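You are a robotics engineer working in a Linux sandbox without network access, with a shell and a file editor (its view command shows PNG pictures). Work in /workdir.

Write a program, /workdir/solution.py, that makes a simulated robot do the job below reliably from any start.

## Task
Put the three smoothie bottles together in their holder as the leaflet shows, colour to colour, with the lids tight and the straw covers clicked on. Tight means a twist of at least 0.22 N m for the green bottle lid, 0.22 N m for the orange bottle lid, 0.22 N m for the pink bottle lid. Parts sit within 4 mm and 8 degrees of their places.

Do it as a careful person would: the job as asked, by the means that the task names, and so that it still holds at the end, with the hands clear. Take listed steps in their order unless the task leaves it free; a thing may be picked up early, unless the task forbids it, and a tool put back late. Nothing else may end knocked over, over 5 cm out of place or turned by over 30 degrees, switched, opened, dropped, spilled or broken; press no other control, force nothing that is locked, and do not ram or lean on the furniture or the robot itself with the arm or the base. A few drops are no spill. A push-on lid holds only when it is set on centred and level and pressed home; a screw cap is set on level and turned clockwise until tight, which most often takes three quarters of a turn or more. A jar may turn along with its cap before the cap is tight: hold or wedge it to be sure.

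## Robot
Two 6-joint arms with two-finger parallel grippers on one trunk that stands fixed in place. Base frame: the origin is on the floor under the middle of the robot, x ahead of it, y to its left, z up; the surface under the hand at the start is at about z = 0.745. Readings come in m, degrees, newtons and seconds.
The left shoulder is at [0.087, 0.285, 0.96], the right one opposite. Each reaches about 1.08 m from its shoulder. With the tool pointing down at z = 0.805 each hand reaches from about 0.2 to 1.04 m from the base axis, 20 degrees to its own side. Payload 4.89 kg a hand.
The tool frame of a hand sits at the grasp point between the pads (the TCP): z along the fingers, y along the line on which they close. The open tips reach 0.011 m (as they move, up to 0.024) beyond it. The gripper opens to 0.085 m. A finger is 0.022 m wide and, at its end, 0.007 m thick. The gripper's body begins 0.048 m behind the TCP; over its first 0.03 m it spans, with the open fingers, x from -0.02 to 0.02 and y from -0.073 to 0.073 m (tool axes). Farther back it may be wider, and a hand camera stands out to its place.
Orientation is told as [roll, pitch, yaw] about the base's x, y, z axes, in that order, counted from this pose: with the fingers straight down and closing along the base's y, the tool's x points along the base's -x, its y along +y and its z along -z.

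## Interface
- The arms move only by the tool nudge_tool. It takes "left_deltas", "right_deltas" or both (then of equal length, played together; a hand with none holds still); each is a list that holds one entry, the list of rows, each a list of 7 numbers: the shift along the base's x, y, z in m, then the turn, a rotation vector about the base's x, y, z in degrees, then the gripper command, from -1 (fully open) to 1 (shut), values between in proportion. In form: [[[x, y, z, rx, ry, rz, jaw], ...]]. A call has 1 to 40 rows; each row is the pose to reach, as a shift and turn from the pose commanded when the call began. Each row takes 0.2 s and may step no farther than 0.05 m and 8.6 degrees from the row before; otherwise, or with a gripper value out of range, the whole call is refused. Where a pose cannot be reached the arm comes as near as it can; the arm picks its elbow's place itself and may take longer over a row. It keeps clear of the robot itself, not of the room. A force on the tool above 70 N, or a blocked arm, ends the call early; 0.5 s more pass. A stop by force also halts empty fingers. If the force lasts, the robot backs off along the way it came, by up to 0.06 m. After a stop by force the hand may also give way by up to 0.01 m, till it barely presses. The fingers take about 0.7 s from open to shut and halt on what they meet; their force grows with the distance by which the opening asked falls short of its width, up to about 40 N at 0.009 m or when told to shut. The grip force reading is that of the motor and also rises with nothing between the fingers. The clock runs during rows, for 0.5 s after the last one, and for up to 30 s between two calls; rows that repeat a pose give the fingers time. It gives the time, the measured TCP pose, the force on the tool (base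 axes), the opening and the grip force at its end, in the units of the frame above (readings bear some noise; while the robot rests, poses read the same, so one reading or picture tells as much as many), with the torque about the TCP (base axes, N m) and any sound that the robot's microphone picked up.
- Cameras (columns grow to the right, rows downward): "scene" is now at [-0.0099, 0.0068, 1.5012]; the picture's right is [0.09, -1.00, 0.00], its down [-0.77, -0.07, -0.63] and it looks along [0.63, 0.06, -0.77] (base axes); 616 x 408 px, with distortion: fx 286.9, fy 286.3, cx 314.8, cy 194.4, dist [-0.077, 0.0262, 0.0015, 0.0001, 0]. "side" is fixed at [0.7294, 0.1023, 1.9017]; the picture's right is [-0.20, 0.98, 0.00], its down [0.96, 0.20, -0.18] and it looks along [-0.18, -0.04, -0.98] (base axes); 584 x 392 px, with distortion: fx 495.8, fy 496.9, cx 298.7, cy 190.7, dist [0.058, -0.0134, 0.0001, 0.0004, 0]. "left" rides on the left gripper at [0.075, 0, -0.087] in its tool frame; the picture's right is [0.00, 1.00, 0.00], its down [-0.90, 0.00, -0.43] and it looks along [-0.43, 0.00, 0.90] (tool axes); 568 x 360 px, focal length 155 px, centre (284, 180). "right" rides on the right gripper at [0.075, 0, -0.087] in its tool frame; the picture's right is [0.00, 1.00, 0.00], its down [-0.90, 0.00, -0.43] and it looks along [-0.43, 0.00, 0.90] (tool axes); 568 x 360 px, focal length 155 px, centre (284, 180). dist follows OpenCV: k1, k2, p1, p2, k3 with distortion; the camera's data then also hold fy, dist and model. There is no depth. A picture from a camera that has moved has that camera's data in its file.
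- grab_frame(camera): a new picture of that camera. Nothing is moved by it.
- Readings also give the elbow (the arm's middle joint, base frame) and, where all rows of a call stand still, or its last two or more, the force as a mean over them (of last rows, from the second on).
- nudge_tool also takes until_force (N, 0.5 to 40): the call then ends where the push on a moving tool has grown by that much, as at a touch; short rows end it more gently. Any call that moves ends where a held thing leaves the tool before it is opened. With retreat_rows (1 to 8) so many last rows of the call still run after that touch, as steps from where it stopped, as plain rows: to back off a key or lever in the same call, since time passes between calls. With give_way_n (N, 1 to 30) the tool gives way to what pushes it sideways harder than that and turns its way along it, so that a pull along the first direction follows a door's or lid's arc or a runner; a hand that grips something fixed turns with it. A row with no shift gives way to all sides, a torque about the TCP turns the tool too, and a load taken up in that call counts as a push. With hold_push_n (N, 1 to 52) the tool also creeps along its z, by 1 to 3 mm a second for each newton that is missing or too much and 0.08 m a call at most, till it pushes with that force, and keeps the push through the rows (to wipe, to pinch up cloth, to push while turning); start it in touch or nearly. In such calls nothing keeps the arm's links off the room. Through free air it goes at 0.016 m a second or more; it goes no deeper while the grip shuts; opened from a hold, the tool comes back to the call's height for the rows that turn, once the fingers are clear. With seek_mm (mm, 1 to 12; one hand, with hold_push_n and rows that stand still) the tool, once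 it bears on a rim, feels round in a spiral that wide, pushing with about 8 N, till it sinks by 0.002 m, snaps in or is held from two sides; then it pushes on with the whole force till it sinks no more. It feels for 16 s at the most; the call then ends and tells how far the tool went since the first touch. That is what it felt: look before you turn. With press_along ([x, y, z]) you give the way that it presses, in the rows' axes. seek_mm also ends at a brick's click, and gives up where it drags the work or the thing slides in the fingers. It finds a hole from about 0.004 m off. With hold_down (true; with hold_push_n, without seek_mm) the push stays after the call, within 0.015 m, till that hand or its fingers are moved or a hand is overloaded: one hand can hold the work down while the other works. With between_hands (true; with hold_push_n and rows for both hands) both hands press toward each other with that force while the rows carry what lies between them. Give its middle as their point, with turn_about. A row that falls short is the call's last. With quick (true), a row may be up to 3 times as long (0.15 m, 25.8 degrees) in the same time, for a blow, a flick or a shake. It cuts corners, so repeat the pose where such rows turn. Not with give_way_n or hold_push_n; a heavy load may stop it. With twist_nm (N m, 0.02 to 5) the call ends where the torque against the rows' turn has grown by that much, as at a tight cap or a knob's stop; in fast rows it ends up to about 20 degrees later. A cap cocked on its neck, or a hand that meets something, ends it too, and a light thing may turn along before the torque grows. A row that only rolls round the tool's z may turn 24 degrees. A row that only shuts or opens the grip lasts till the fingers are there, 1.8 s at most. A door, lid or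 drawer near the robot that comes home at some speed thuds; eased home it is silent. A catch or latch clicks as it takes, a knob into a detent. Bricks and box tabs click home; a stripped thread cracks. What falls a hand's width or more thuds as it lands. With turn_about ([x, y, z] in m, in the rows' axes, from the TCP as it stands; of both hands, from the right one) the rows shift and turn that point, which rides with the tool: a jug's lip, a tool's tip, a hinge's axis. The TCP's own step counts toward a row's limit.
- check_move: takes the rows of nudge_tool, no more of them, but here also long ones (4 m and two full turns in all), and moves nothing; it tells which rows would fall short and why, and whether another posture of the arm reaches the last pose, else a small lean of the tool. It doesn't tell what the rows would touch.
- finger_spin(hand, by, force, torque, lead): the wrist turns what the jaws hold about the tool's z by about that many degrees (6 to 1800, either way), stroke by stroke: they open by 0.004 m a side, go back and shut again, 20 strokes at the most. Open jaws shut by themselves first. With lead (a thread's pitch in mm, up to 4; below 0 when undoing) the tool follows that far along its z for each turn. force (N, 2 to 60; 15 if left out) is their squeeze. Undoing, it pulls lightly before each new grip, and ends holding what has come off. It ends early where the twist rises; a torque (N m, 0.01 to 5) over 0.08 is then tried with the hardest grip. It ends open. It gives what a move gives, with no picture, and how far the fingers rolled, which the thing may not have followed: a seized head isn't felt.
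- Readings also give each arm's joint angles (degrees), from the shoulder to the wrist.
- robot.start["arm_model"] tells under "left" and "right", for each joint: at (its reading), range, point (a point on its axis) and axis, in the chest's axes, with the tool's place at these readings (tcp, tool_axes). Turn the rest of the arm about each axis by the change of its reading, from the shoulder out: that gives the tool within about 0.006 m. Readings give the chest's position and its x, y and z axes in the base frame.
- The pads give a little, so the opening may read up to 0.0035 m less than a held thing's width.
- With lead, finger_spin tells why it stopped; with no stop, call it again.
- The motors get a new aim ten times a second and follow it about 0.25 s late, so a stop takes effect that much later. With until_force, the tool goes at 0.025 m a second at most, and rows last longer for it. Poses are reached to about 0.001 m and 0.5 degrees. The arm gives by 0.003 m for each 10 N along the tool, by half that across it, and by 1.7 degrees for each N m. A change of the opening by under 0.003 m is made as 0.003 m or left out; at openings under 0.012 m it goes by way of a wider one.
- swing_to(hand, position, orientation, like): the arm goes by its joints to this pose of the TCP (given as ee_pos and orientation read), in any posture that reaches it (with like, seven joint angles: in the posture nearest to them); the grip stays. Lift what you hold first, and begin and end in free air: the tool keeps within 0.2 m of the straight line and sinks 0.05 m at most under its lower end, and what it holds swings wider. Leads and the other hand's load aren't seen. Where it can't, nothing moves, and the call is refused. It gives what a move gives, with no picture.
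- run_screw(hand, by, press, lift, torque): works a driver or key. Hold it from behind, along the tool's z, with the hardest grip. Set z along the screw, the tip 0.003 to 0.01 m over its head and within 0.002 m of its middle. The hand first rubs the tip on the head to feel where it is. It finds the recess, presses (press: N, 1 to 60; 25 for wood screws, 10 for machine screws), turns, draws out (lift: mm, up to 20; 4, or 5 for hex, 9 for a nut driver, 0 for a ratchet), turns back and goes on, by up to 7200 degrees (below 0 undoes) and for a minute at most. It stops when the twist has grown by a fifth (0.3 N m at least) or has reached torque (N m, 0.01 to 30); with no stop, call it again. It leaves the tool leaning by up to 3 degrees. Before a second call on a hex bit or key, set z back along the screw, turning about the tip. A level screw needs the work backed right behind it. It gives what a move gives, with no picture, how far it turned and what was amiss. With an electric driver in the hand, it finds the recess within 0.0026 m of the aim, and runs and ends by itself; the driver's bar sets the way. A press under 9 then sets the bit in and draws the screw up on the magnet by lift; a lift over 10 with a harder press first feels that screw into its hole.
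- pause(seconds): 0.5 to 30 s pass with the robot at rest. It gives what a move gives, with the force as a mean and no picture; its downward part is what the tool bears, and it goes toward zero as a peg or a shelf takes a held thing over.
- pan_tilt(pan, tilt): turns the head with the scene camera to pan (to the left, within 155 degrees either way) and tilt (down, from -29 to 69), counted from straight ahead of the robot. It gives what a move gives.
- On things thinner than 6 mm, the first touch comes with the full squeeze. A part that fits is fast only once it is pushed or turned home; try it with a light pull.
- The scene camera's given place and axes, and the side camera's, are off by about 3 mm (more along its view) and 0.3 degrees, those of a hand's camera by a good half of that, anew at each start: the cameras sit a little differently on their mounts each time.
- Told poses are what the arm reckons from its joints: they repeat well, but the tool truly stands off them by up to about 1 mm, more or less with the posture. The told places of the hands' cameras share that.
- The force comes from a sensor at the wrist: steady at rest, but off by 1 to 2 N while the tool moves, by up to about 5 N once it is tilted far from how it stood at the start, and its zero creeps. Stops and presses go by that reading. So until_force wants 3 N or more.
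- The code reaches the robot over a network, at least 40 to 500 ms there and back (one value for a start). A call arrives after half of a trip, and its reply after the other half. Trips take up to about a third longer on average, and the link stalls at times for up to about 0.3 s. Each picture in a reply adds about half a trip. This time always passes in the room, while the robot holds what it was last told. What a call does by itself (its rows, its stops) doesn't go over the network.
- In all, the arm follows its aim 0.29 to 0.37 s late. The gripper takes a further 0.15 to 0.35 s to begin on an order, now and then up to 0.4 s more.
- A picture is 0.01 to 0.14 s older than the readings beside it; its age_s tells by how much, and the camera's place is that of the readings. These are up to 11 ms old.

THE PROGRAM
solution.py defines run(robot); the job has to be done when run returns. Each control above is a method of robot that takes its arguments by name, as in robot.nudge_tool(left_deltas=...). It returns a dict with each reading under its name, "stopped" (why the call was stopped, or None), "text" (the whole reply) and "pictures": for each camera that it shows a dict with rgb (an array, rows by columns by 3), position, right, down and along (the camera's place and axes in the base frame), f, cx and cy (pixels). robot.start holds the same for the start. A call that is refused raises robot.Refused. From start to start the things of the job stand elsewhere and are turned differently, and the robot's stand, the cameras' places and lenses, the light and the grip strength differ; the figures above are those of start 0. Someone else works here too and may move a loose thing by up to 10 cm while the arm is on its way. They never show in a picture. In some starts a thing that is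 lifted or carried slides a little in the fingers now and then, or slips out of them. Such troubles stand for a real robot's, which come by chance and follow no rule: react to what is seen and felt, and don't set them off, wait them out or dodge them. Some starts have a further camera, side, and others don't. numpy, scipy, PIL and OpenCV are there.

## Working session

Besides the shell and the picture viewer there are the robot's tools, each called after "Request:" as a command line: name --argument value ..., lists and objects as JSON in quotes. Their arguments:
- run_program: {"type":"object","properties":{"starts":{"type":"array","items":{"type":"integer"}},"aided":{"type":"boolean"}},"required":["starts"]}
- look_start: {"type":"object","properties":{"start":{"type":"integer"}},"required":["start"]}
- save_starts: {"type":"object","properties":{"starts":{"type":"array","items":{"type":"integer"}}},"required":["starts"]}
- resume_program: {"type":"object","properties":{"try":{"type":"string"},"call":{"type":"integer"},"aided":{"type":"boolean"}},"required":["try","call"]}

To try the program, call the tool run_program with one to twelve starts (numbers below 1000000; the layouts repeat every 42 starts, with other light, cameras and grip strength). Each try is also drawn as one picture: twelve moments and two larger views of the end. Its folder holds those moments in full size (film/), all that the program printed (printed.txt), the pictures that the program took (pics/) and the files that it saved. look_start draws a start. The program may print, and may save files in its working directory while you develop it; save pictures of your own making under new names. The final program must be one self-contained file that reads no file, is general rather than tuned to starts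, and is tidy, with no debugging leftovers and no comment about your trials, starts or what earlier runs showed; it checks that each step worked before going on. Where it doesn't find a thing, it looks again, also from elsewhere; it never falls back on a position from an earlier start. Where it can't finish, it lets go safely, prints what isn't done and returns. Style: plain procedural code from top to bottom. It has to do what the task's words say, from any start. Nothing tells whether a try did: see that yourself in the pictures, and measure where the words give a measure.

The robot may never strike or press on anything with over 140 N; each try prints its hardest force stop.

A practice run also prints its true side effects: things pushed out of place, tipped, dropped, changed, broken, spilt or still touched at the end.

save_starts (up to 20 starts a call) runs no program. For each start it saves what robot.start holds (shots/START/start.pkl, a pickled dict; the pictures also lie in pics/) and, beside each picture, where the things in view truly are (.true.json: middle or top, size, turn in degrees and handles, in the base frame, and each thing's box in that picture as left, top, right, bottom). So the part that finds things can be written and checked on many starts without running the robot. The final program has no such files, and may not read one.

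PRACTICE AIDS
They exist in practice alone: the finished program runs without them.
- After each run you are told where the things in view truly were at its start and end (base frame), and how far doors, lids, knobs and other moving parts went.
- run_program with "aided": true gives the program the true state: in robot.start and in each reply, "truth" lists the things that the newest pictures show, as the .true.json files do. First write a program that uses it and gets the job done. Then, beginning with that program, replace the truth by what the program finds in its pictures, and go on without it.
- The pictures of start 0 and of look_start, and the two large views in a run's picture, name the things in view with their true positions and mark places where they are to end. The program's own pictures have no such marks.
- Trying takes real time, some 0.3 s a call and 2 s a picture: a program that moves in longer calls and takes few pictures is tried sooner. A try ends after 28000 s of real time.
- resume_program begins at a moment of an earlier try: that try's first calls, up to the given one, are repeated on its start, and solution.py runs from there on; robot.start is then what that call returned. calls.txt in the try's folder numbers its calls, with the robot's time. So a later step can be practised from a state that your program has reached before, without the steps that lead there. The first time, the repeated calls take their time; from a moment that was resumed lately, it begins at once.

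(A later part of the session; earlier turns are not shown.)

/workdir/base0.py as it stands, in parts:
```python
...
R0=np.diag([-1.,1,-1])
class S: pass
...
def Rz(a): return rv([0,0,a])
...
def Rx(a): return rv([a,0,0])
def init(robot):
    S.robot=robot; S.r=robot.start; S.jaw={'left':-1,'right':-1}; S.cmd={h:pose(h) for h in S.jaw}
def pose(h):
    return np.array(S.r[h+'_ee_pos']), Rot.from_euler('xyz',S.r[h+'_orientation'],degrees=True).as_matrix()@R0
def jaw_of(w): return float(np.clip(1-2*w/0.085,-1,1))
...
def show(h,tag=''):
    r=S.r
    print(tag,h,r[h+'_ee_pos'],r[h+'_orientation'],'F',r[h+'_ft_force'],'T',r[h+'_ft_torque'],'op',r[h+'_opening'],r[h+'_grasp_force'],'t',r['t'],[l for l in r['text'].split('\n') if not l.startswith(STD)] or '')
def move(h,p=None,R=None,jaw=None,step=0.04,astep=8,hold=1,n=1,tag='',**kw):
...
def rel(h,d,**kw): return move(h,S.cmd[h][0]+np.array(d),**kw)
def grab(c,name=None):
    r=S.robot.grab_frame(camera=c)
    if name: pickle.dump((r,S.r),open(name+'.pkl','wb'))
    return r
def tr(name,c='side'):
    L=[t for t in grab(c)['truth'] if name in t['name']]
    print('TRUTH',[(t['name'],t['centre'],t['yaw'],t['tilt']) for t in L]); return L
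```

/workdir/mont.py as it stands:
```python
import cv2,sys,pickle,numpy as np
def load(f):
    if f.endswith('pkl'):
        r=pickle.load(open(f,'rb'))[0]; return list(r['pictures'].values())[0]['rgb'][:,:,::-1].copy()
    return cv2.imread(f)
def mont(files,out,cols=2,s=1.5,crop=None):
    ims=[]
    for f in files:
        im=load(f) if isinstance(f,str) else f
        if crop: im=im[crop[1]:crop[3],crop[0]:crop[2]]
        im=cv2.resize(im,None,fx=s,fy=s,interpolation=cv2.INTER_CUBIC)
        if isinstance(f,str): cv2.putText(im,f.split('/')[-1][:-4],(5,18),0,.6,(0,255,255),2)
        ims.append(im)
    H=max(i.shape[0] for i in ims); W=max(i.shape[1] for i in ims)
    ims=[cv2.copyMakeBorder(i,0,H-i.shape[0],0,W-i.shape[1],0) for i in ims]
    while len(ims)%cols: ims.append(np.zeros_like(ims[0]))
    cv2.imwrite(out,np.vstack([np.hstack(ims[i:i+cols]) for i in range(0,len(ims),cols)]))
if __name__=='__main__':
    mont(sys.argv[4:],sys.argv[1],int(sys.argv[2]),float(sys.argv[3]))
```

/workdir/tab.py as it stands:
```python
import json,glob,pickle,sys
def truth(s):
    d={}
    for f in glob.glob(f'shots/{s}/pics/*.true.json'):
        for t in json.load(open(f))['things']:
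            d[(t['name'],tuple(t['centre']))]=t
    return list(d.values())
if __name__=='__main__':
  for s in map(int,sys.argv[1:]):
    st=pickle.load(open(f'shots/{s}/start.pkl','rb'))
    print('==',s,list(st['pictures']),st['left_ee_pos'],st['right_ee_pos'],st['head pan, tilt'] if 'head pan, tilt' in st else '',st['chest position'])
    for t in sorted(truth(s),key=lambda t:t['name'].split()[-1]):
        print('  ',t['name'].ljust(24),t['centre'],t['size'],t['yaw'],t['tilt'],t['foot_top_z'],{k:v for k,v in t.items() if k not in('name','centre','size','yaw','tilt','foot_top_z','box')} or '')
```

```bash
cd /workdir; cut -c1-330 runs/006_start34/printed.txt | head -34; ls -l --time-style=full-iso runs/006_start3[46]/{printed.txt,solution.py,b0.pkl,g0.pkl}
```

```text
 err [-0.1  0.3 -0.1] 0.0 right [0.4309, -0.1797, 1.0999] [0.0, 0.0, 0.0] F [0.2, -0.2, -0.2] T [0.05, 0.05, -0.01] op 0.0851 0.1 t 1.8 
 err [-0.3 -0.1 -0.7] 0.3 left [0.4007, 0.4409, 0.9993] [-0.2, -0.2, 83.0] F [0.3, -0.2, -0.2] T [0.04, 0.05, 0.0] op 0.0851 0.1 t 4.9 
 err [-0.6  0.   0.1] 0.1 left [0.4004, 0.441, 0.8991] [0.0, 0.0, 82.9] F [0.0, -0.4, 0.1] T [0.06, 0.0, 0.0] op 0.0851 0.1 t 6.5 
still err [-0.5  0.   0.3] 0.1 left [0.4005, 0.441, 0.8993] [0.0, 0.0, 82.9] F [-0.1, -0.5, 0.2] T [0.08, -0.02, 0.0] op 0.0851 0.1 t 7.6 
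still err [-0.5  0.   0.2] 0.1 left [0.4005, 0.441, 0.8992] [0.0, 0.0, 82.9] F [-0.1, -0.4, 0.2] T [0.05, -0.03, 0.0] op 0.0851 0.0 t 9.4 
corr [0.401 0.441 0.899] err [0.2 0.1 0.3] 0.1 left [0.4017, 0.4411, 0.8991] [0.0, 0.0, 82.9] F [0.1, -0.4, 0.2] T [0.05, 0.0, -0.01] op 0.0851 0.1 t 10.5 
corr [0.401 0.441 0.899] err [-0.3  0.1 -0.4] 0.1 left [0.4005, 0.441, 0.8983] [0.0, 0.0, 82.9] F [0.1, -0.7, 0.1] T [0.09, 0.01, -0.01] op 0.0851 0.1 t 11.7 
corr [0.401 0.441 0.899] err [ 0.1  0.2 -0.2] 0.1 left [0.4014, 0.4411, 0.8992] [0.0, 0.0, 82.9] F [-0.3, -0.3, 0.1] T [0.05, -0.04, -0.01] op 0.0851 0.0 t 12.8 
 err [0.2 0.1 0.1] 0.1 left [0.4012, 0.4411, 0.8441] [0.0, 0.0, 82.9] F [-0.2, 0.1, 0.1] T [-0.01, -0.03, 0.0] op 0.0851 0.2 t 16.2 
grip err [0.2 0.1 0.3] 0.1 left [0.4012, 0.4411, 0.8443] [0.0, 0.0, 82.9] F [0.2, 0.3, 0.3] T [-0.05, 0.03, 0.0] op 0.054 39.1 t 18.8 
lift err [-0.2 -0.1  0.1] 0.0 left [0.4008, 0.4409, 0.9301] [0.0, 0.0, 83.0] F [0.3, 0.0, -0.6] T [-0.01, 0.04, -0.01] op 0.054 39.3 t 20.9 
 err [ 0.  -0.  -0.1] 0.1 left [0.461, -0.01, 0.9299] [-0.1, 0.0, 90.0] F [-0.3, 0.6, -1.0] T [-0.08, -0.02, -0.02] op 0.054 39.6 t 24.4 
 err [ 0. -0.  0.] 0.1 left [0.461, -0.01, 0.905] [-0.1, 0.0, 90.0] F [-0.2, 0.1, 0.0] T [-0.03, -0.04, 0.01] op 0.054 39.3 t 25.6 
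TRUTH [('pink smoothie bottle', [0.461, -0.01, 0.88], -90.0, 0)]
insert err [-0.3  0.1 64.2] 0.1 left [0.4607, -0.0099, 0.8942] [0.0, -0.1, 90.0] F [-0.4, 0.0, 1.2] T [0.0, -0.04, 0.0] op 0.054 39.3 t 27.4 ["stopped in row 1 (left hand): the force on the tool changed by as much as was asked; the commanded pose now lies on the row's line, as far along as the tool got"]
TRUTH [('pink smoothie bottle', [0.461, -0.01, 0.869], -90.0, 0)]
 err [0. 0. 0.] 0.0 left [0.4607, -0.0099, 0.8942] [0.0, -0.1, 90.0] F [-0.4, 0.1, 0.9] T [-0.02, -0.06, -0.01] op 0.0699 0.1 t 29.1 
 err [ 0.2 -0.2 -0.4] 0.1 left [0.4612, -0.0102, 0.9496] [-0.1, -0.1, 90.0] F [0.4, -0.1, -0.2] T [0.0, 0.05, -0.03] op 0.0699 0.0 t 30.5 
TRUTH [('green smoothie bottle', [0.595, 0.201, 0.819], -168.0, 0), ('strainer insert', [0.616, 0.32, 0.772], 141.0, 0), ('steel straw', [0.606, 0.125, 0.841], -90.0, 0), ('orange smoothie bottle', [0.663, 0.448, 0.819], 28.0, 0), ('strainer insert', [0.539, 0.364, 0.772], -148.0, 0), ('steel straw', [0.606, 0.07, 0.841], -90.0,
 err [-0.4  0.  -0.3] 0.2 left [0.3536, 0.324, 0.9497] [-0.1, -0.1, -0.1] F [0.2, -0.2, -0.1] T [0.03, 0.0, -0.01] op 0.0699 0.1 t 34.0 
 err [-0.2 -0.1 -0.5] 0.1 left [0.3538, 0.3239, 0.8295] [0.0, 0.0, -0.1] F [0.0, 0.1, 0.6] T [-0.02, 0.01, 0.0] op 0.0599 0.1 t 35.5 
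 err [ 0.2 -0.3 -0.1] 0.1 left [0.3542, 0.3237, 0.7959] [0.0, -0.1, -0.1] F [-0.3, -0.3, 0.2] T [0.04, -0.04, 0.01] op 0.0599 0.0 t 37.9 
grip err [ 0.1 -0.3  0.4] 0.0 left [0.3541, 0.3237, 0.7964] [0.0, 0.0, 0.0] F [-0.7, -0.4, 0.3] T [0.05, -0.1, -0.01] op 0.0414 39.9 t 40.3 
lift err [ 0.6 -0.2 -0.4] 0.0 left [0.3546, 0.3238, 0.9496] [0.0, 0.0, 0.0] F [0.2, 0.5, -0.1] T [-0.09, 0.02, -0.02] op 0.0414 39.5 t 42.6 
 err [ 0.3  0.2 -0.2] 0.4 left [0.4613, -0.0098, 0.9498] [-0.3, 0.3, 89.9] F [-0.1, 0.4, 0.3] T [-0.06, 0.0, -0.02] op 0.0414 39.9 t 46.1 
 err [ 0.5 -0.1  0.5] 0.4 left [0.4615, -0.0101, 0.9305] [-0.2, 0.3, 89.9] F [0.1, -0.3, 0.4] T [0.04, 0.0, 0.01] op 0.0414 39.2 t 47.2 
TRUTH [('strainer insert', [0.616, 0.32, 0.772], 141.0, 0), ('strainer insert', [0.539, 0.364, 0.772], -148.0, 0), ('strainer insert', [0.461, -0.011, 0.906], -112.0, 1)]
insert err [ 0.4  0.4 18.7] 0.3 left [0.4614, -0.0096, 0.8987] [-0.2, 0.2, 89.9] F [-0.2, 0.5, 1.2] T [-0.05, -0.03, 0.0] op 0.0414 40.1 t 49.8 ["stopped in row 2 (left hand): the force on the tool changed by as much as was asked; the commanded pose now lies on the row's line, as far along as the tool got"]
TRUTH [('strainer insert', [0.616, 0.32, 0.772], 141.0, 0), ('strainer insert', [0.539, 0.364, 0.772], -148.0, 0), ('strainer insert', [0.461, -0.011, 0.875], -112.0, 1)]
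 err [ 0.  -0.1  0.1] 0.1 left [0.4614, -0.0097, 0.8988] [-0.2, 0.3, 89.9] F [-0.1, 0.0, -0.2] T [0.02, 0.01, 0.0] op 0.0603 0.1 t 51.5 
 err [-0.3 -0.9  0.5] 0.1 left [0.4607, -0.0109, 0.9505] [-0.2, 0.3, 89.9] F [-0.1, -0.2, 0.1] T [0.01, -0.02, -0.01] op 0.0603 0.0 t 52.9 
TRUTH [('strainer insert', [0.616, 0.32, 0.772], 141.0, 0), ('strainer insert', [0.539, 0.364, 0.772], -148.0, 0), ('strainer insert', [0.461, -0.011, 0.875], -111.0, 2)]
 err [-0.3 -0.7  0.4] 0.4 left [0.4607, 0.2393, 1.0504] [0.3, 0.0, 0.2] F [-0.1, -0.4, -0.1] T [0.05, -0.03, -0.02] op 0.0603 0.0 t 56.5 
 err [ 0.3 -0.3  0.4] 0.4 left [0.4613, 0.1097, 0.9604] [-0.2, -65.0, -89.4] F [-0.8, 0.2, 1.0] T [0.12, -0.08, 0.08] op 0.0851 0.0 t 60.3 
-rw-r--r-- 1 agent agent 620135 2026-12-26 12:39:37.594004153 +0000 runs/006_start34/b0.pkl
-rw-r--r-- 1 agent agent 620307 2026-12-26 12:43:07.173066216 +0000 runs/006_start34/g0.pkl
-rw-r--r-- 1 agent agent  13373 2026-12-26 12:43:06.404207756 +0000 runs/006_start34/printed.txt
-rw-r--r-- 1 agent agent   5700 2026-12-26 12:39:23.994911987 +0000 runs/006_start34/solution.py
-rw-r--r-- 1 agent agent 620131 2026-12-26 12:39:36.135620410 +0000 runs/006_start36/b0.pkl
-rw-r--r-- 1 agent agent 620322 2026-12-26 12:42:54.159538298 +0000 runs/006_start36/g0.pkl
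-rw-r--r-- 1 agent agent  13351 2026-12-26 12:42:53.359051105 +0000 runs/006_start36/printed.txt
-rw-r--r-- 1 agent agent   5700 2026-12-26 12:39:24.377807681 +0000 runs/006_start36/solution.py
```

View /workdir/runs/006_start34/film.png

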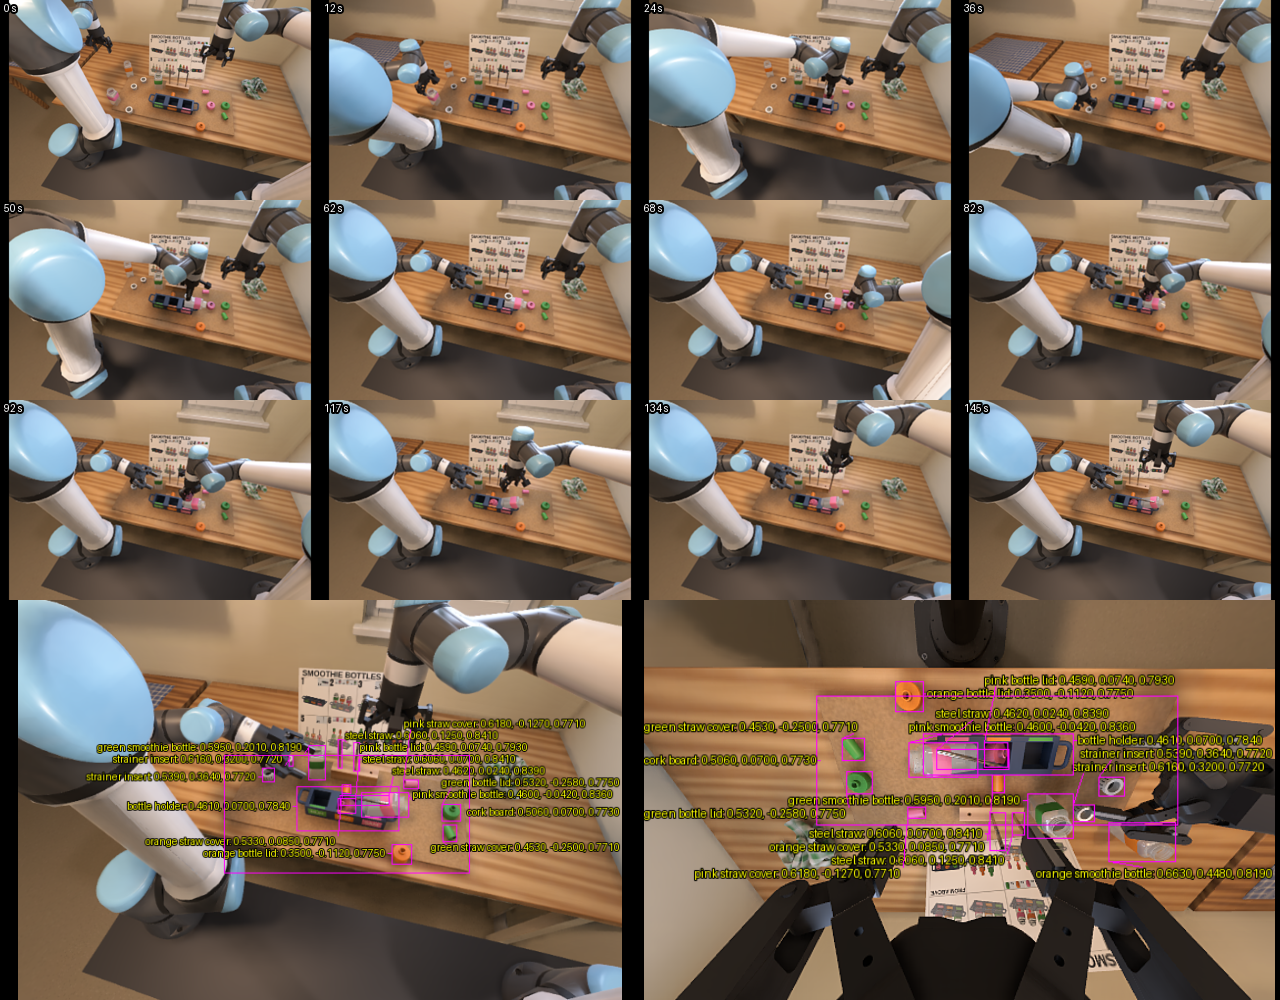

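```bash
cd /workdir
cat > rect.py <<'E'
import cv2,pickle,numpy as np
def cam(f):
    r=pickle.load(open(f,'rb'))[0]; return list(r['pictures'].values())[0]
def proj(c,P):
    d=P-c['position']; z=d@c['along']
    return np.stack([c['cx']+c['f']*(d@c['right'])/z,c['cy']+c['f']*(d@c['down'])/z],-1)
def rect(c,o,u,v,ur,vr,s=6):
    U,V=np.meshgrid(np.arange(ur[0]*s,ur[1]*s)/s,np.arange(vr[0]*s,vr[1]*s)/s)
    P=np.array(o)+U[...,None]*np.array(u)/1000+V[...,None]*np.array(v)/1000
    q=proj(c,P).astype(np.float32)-0.5
    im=cv2.remap(c['rgb'][:,:,::-1].copy(),q[...,0],q[...,1],cv2.INTER_CUBIC)
    im=np.clip(255*(im/255.)**0.7,0,255).astype(np.uint8)
    for a in range(ur[0],ur[1]):
        if a%10==0:
            for b in range(vr[0],vr[1]):
                if b%10==0: cv2.circle(im,(int((a-ur[0])*s),int((b-vr[0])*s)),1,(0,255,255),-1)
            cv2.putText(im,str(a),(int((a-ur[0])*s)-8,10),0,.33,(255,255,255),1)
    for b in range(vr[0],vr[1]):
        if b%10==0: cv2.putText(im,str(b),(0,int((b-vr[0])*s)+4),0,.33,(255,255,255),1)
    return im
E
python3 -c "
from rect import *
from mont import mont
a=rect(cam('runs/005_start0/holder.pkl'),[.561,.02,.807],[0,1,0],[1,0,0],(-170,170),(-50,50),5)
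b=rect(cam('runs/005_start0/bot2.pkl'),[.706,.02,.787],[0,1,0],[1,0,0],(-170,170),(-50,50),5)
cv2.imwrite('v/a.jpg',np.vstack([a,b]))
d='runs/006_start34/'
mont([d+n+'.pkl' for n in ('b2','s2','l2','l3s','t0','t2','t3s','g0','side0')],'v/b.jpg',3,1.8,(114,20,454,300))
"
```

```text
(no output)
```

View /workdir/v/a.jpg

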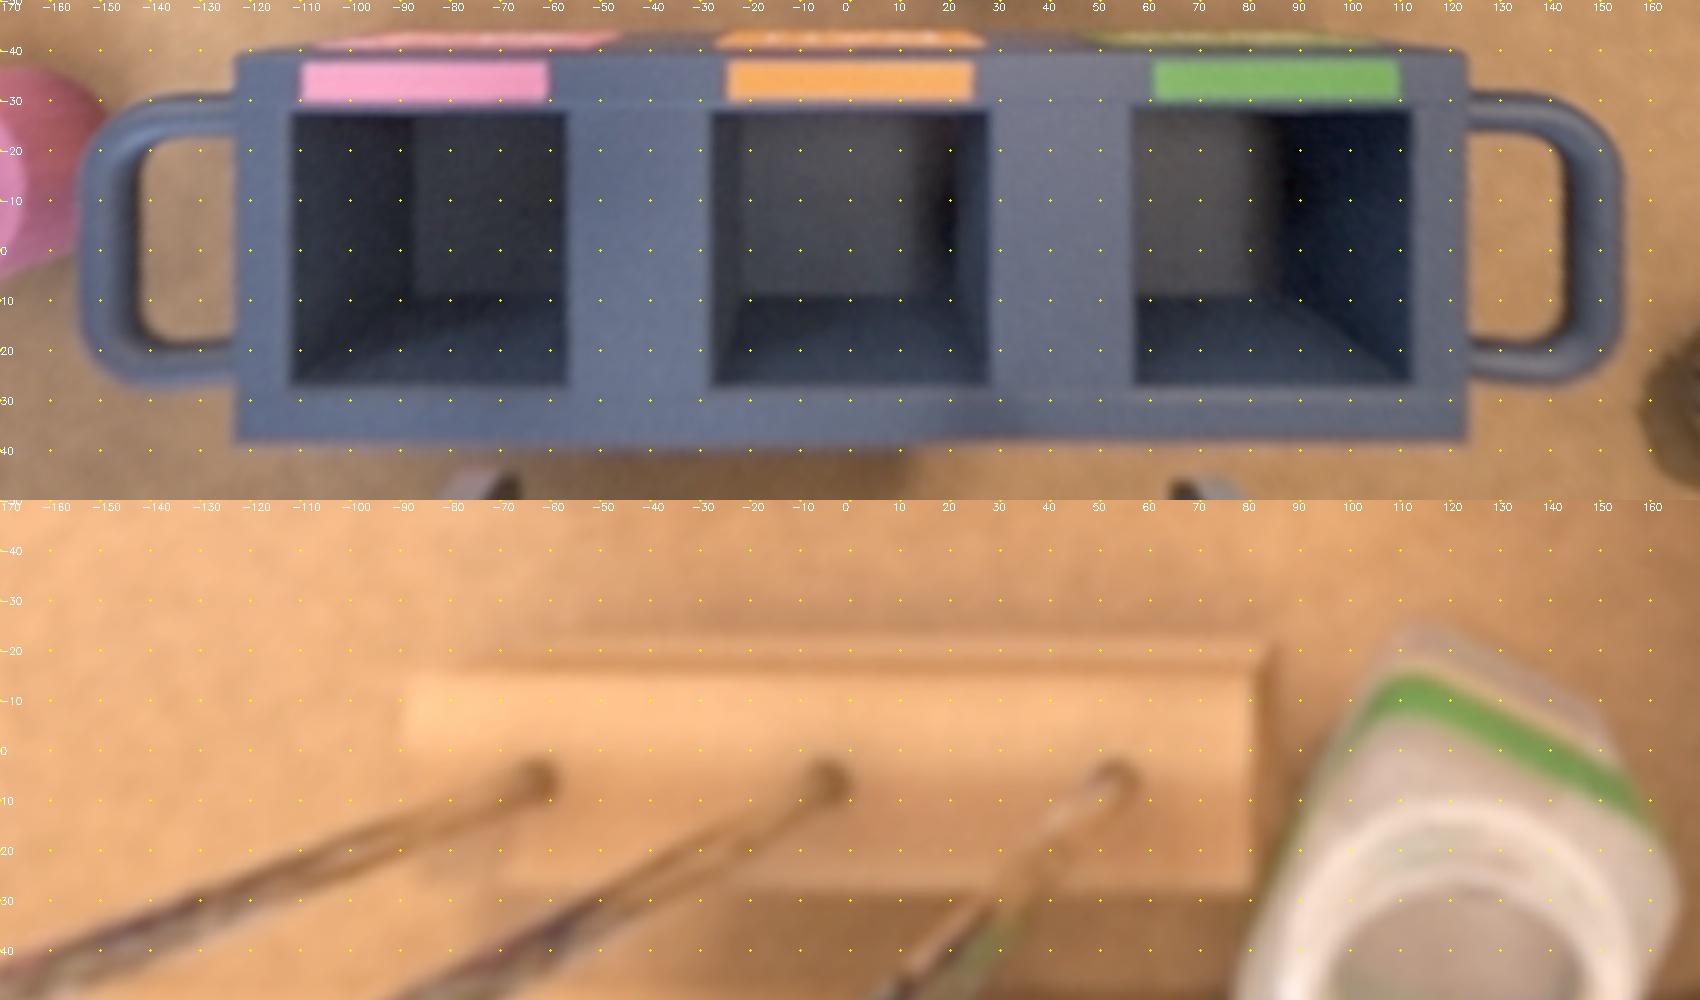

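View /workdir/v/b.jpg

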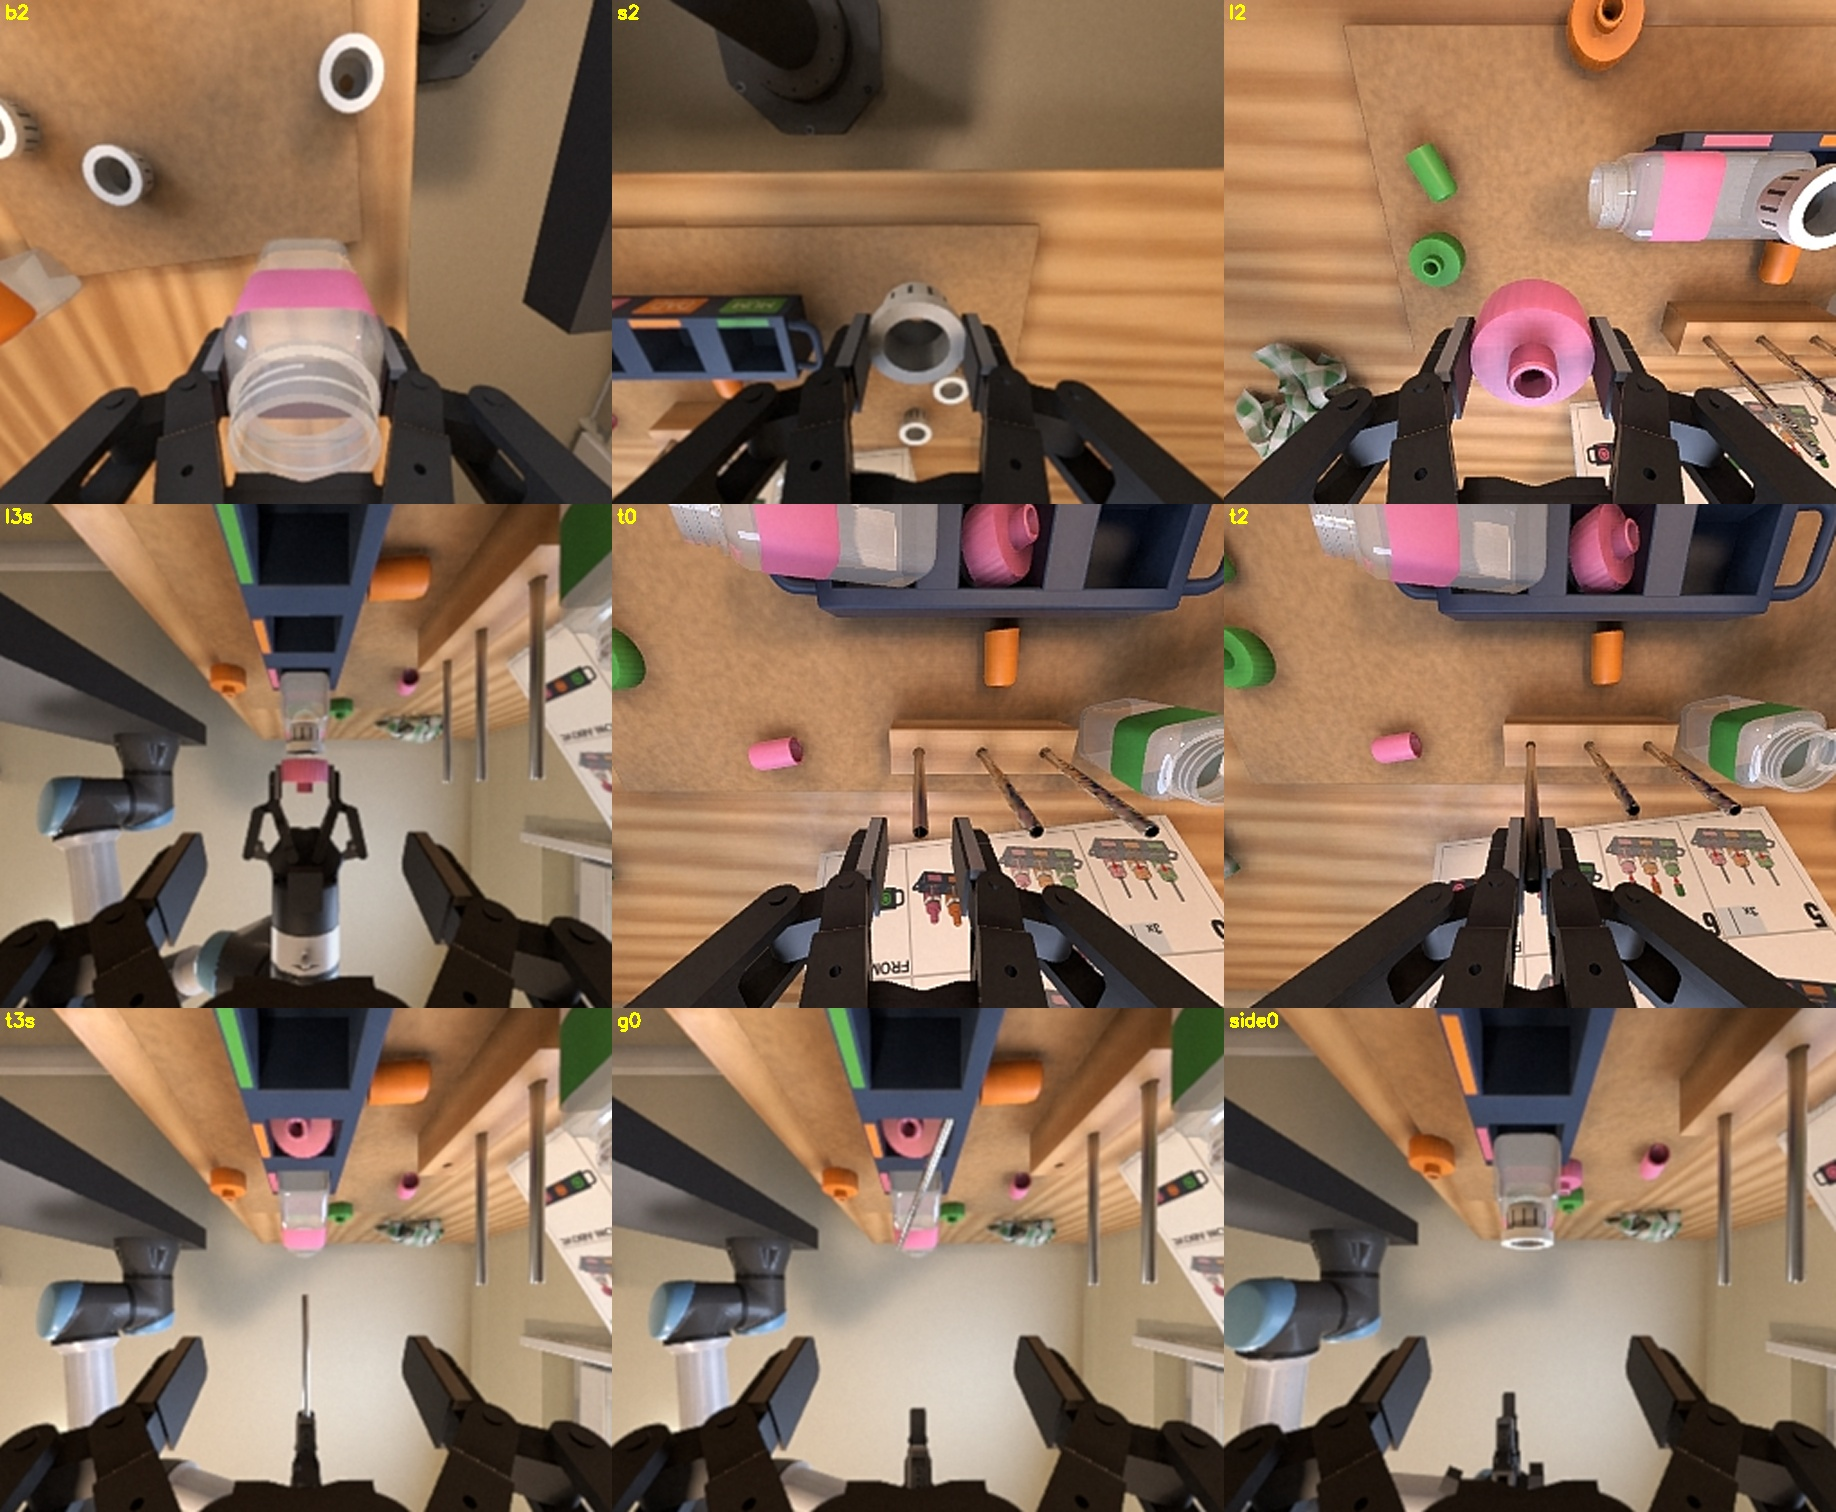

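```bash
cd /workdir; cat base0.py > solution.py; cat >> solution.py <<'E'
def run(robot):
    init(robot)
    T=robot.start['truth']
    def get(n): return [t for t in T if n in t['name']]
    st=np.mean([t['centre'] for t in get('steel')],0); H=st-[0.145,0,0]
    V={(461,70):0,(461,-30):1,(561,70):2}[(round(H[0]*1000),round(H[1]*1000))]
    pk=np.array([H[0],H[1]-0.085,0])
    Z=lambda p,z: np.array([p[0],p[1],z])
    move('right',[H[0]-0.03,H[1]-0.3,1.1],R0)
    b=get('pink smoothie')[0]; yaw=(b['yaw']%90); c=b['centre']
    move('left',Z(c,1.0),Rz(yaw)@R0)
    move('left',Z(c,c[2]+0.08))
    move('left',Z(c,c[2]+0.025),until_force=5)
    move('left',jaw=1,tag='grip'); grab('left','b1')
    move('left',Z(c,1.0),tag='lift',hold=3); grab('left','b2')
    move('left',Z(pk,1.0),Rz(90)@R0); move('left',Z(pk,0.905)); grab('left','b3'); tr('pink smoothie')
    move('left',Z(pk,0.83),until_force=5,tag='insert'); tr('pink smoothie','left')
    move('left',jaw=jaw_of(0.07)); move('left',Z(pk,0.95)); tr('pink sm','left'); grab('left','b4')
    move('left',Z(pk+[0,0.06,0],0.90),Rx(-60)@Rz(-90)@R0,jaw=-1); grab('left','b5')
    move('left',Z(pk,1.0),R0)
    s=min(get('strainer'),key=lambda t:t['centre'][0]); c=s['centre']
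    move('left',Z(c,0.95),R0); move('left',Z(c,0.83),jaw=jaw_of(0.06))
    move('left',Z(c,c[2]+0.024),until_force=5)
    move('left',jaw=1,tag='grip'); grab('left','s1')
    move('left',Z(c,0.95),tag='lift',hold=3); grab('left','s2')
    move('left',Z(pk,0.95),Rz(90)@R0); move('left',Z(pk,0.93)); grab('left','s3'); tr('strainer','left')
    move('left',Z(pk,0.88),until_force=4,tag='insert'); tr('strainer','left')
    move('left',hold_push_n=15,hold=5,tag='push'); tr('strainer','left')
    move('left',jaw=jaw_of(0.06)); move('left',Z(pk,0.95)); tr('strainer','left'); grab('left','s4')
    move('left',Z(pk+[0,0.06,0],0.90),Rx(-60)@Rz(-90)@R0,jaw=-1); grab('left','side0')
    move('left',Z(pk+[0,0.13,0],0.92))
    s=get('pink bottle lid')[0]; c=s['centre']
    move('right',Z(c,0.95),R0); move('right',Z(c,0.83),jaw=jaw_of(0.07))
    move('right',Z(c,c[2]+0.008),until_force=5)
    move('right',jaw=1,tag='grip'); grab('right','l1')
    move('right',Z(c,0.95),tag='lift',hold=3); grab('right','l2')
    move('right',Z(pk,0.95),Rz(90)@R0); move('right',Z(pk,0.925)); grab('right','l3'); grab('left','l3s'); tr('pink bottle lid','left')
    move('right',Z(pk,0.88),until_force=4,tag='insert'); tr('pink bottle lid','left'); grab('left','l4s')
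    if V!=1:
      for k in range(5):
        move('right',R=Rz(-40)@S.cmd['right'][1],hold_push_n=5,twist_nm=0.3,tag='turn'); tr('pink','left'); tr('holder','side')
        if S.r['stopped']: break
    for k in range(2):
        S.r=robot.finger_spin(hand='right',by=360,force=30,torque=0.3,lead=3); show('right','spin'); S.cmd['right']=pose('right'); tr('pink','left'); tr('holder','left')
    grab('left','l5s')
    move('right',jaw=jaw_of(0.07)); rel('right',[0,0,0.08]); grab('left','l6s')
    move('right',Z(pk,1.0),R0,jaw=jaw_of(0.03)); grab('left','g1')
    c=min(get('steel'),key=lambda t:t['centre'][1])['centre']
    move('right',Z(c,1.0),R0); move('right',Z(c,0.95)); grab('right','t0')
    move('right',Z(c,0.915),until_force=5)
    move('right',jaw=1,tag='grip'); grab('right','t1')
    move('right',Z(c,0.97),step=0.01,tag='lift',hold=3); grab('right','t2')
    move('right',Z(c,1.09))
    move('right',Z(pk,1.08),hold=3); grab('right','t3'); grab('left','t3s'); tr('steel','left')
    move('right',Z(pk,0.91),until_force=4,tag='insert'); grab('left','t4s');tr('steel','left')
    move('right',jaw=jaw_of(0.03)); rel('right',[0,0,0.12]); grab('left','t5s'); grab('right','t5'); tr('steel','left')
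    move('left',Z(pk+[0,0.06,0],0.92)); grab('left','t6s')
    move('left',Z(pk+[0,0.2,0],1.0),Rx(-100)@Rz(-90)@R0)
    move('right',Z(pk,1.0),R0,jaw=-1); grab('left','g0')
    move('right',R=Rz(90)@R0); grab('left','g2')
    move('right',jaw=jaw_of(0.04)); grab('left','g3')
    move('right',jaw=1,hold=5); grab('left','g4')
E
```

```text
(no output)
```

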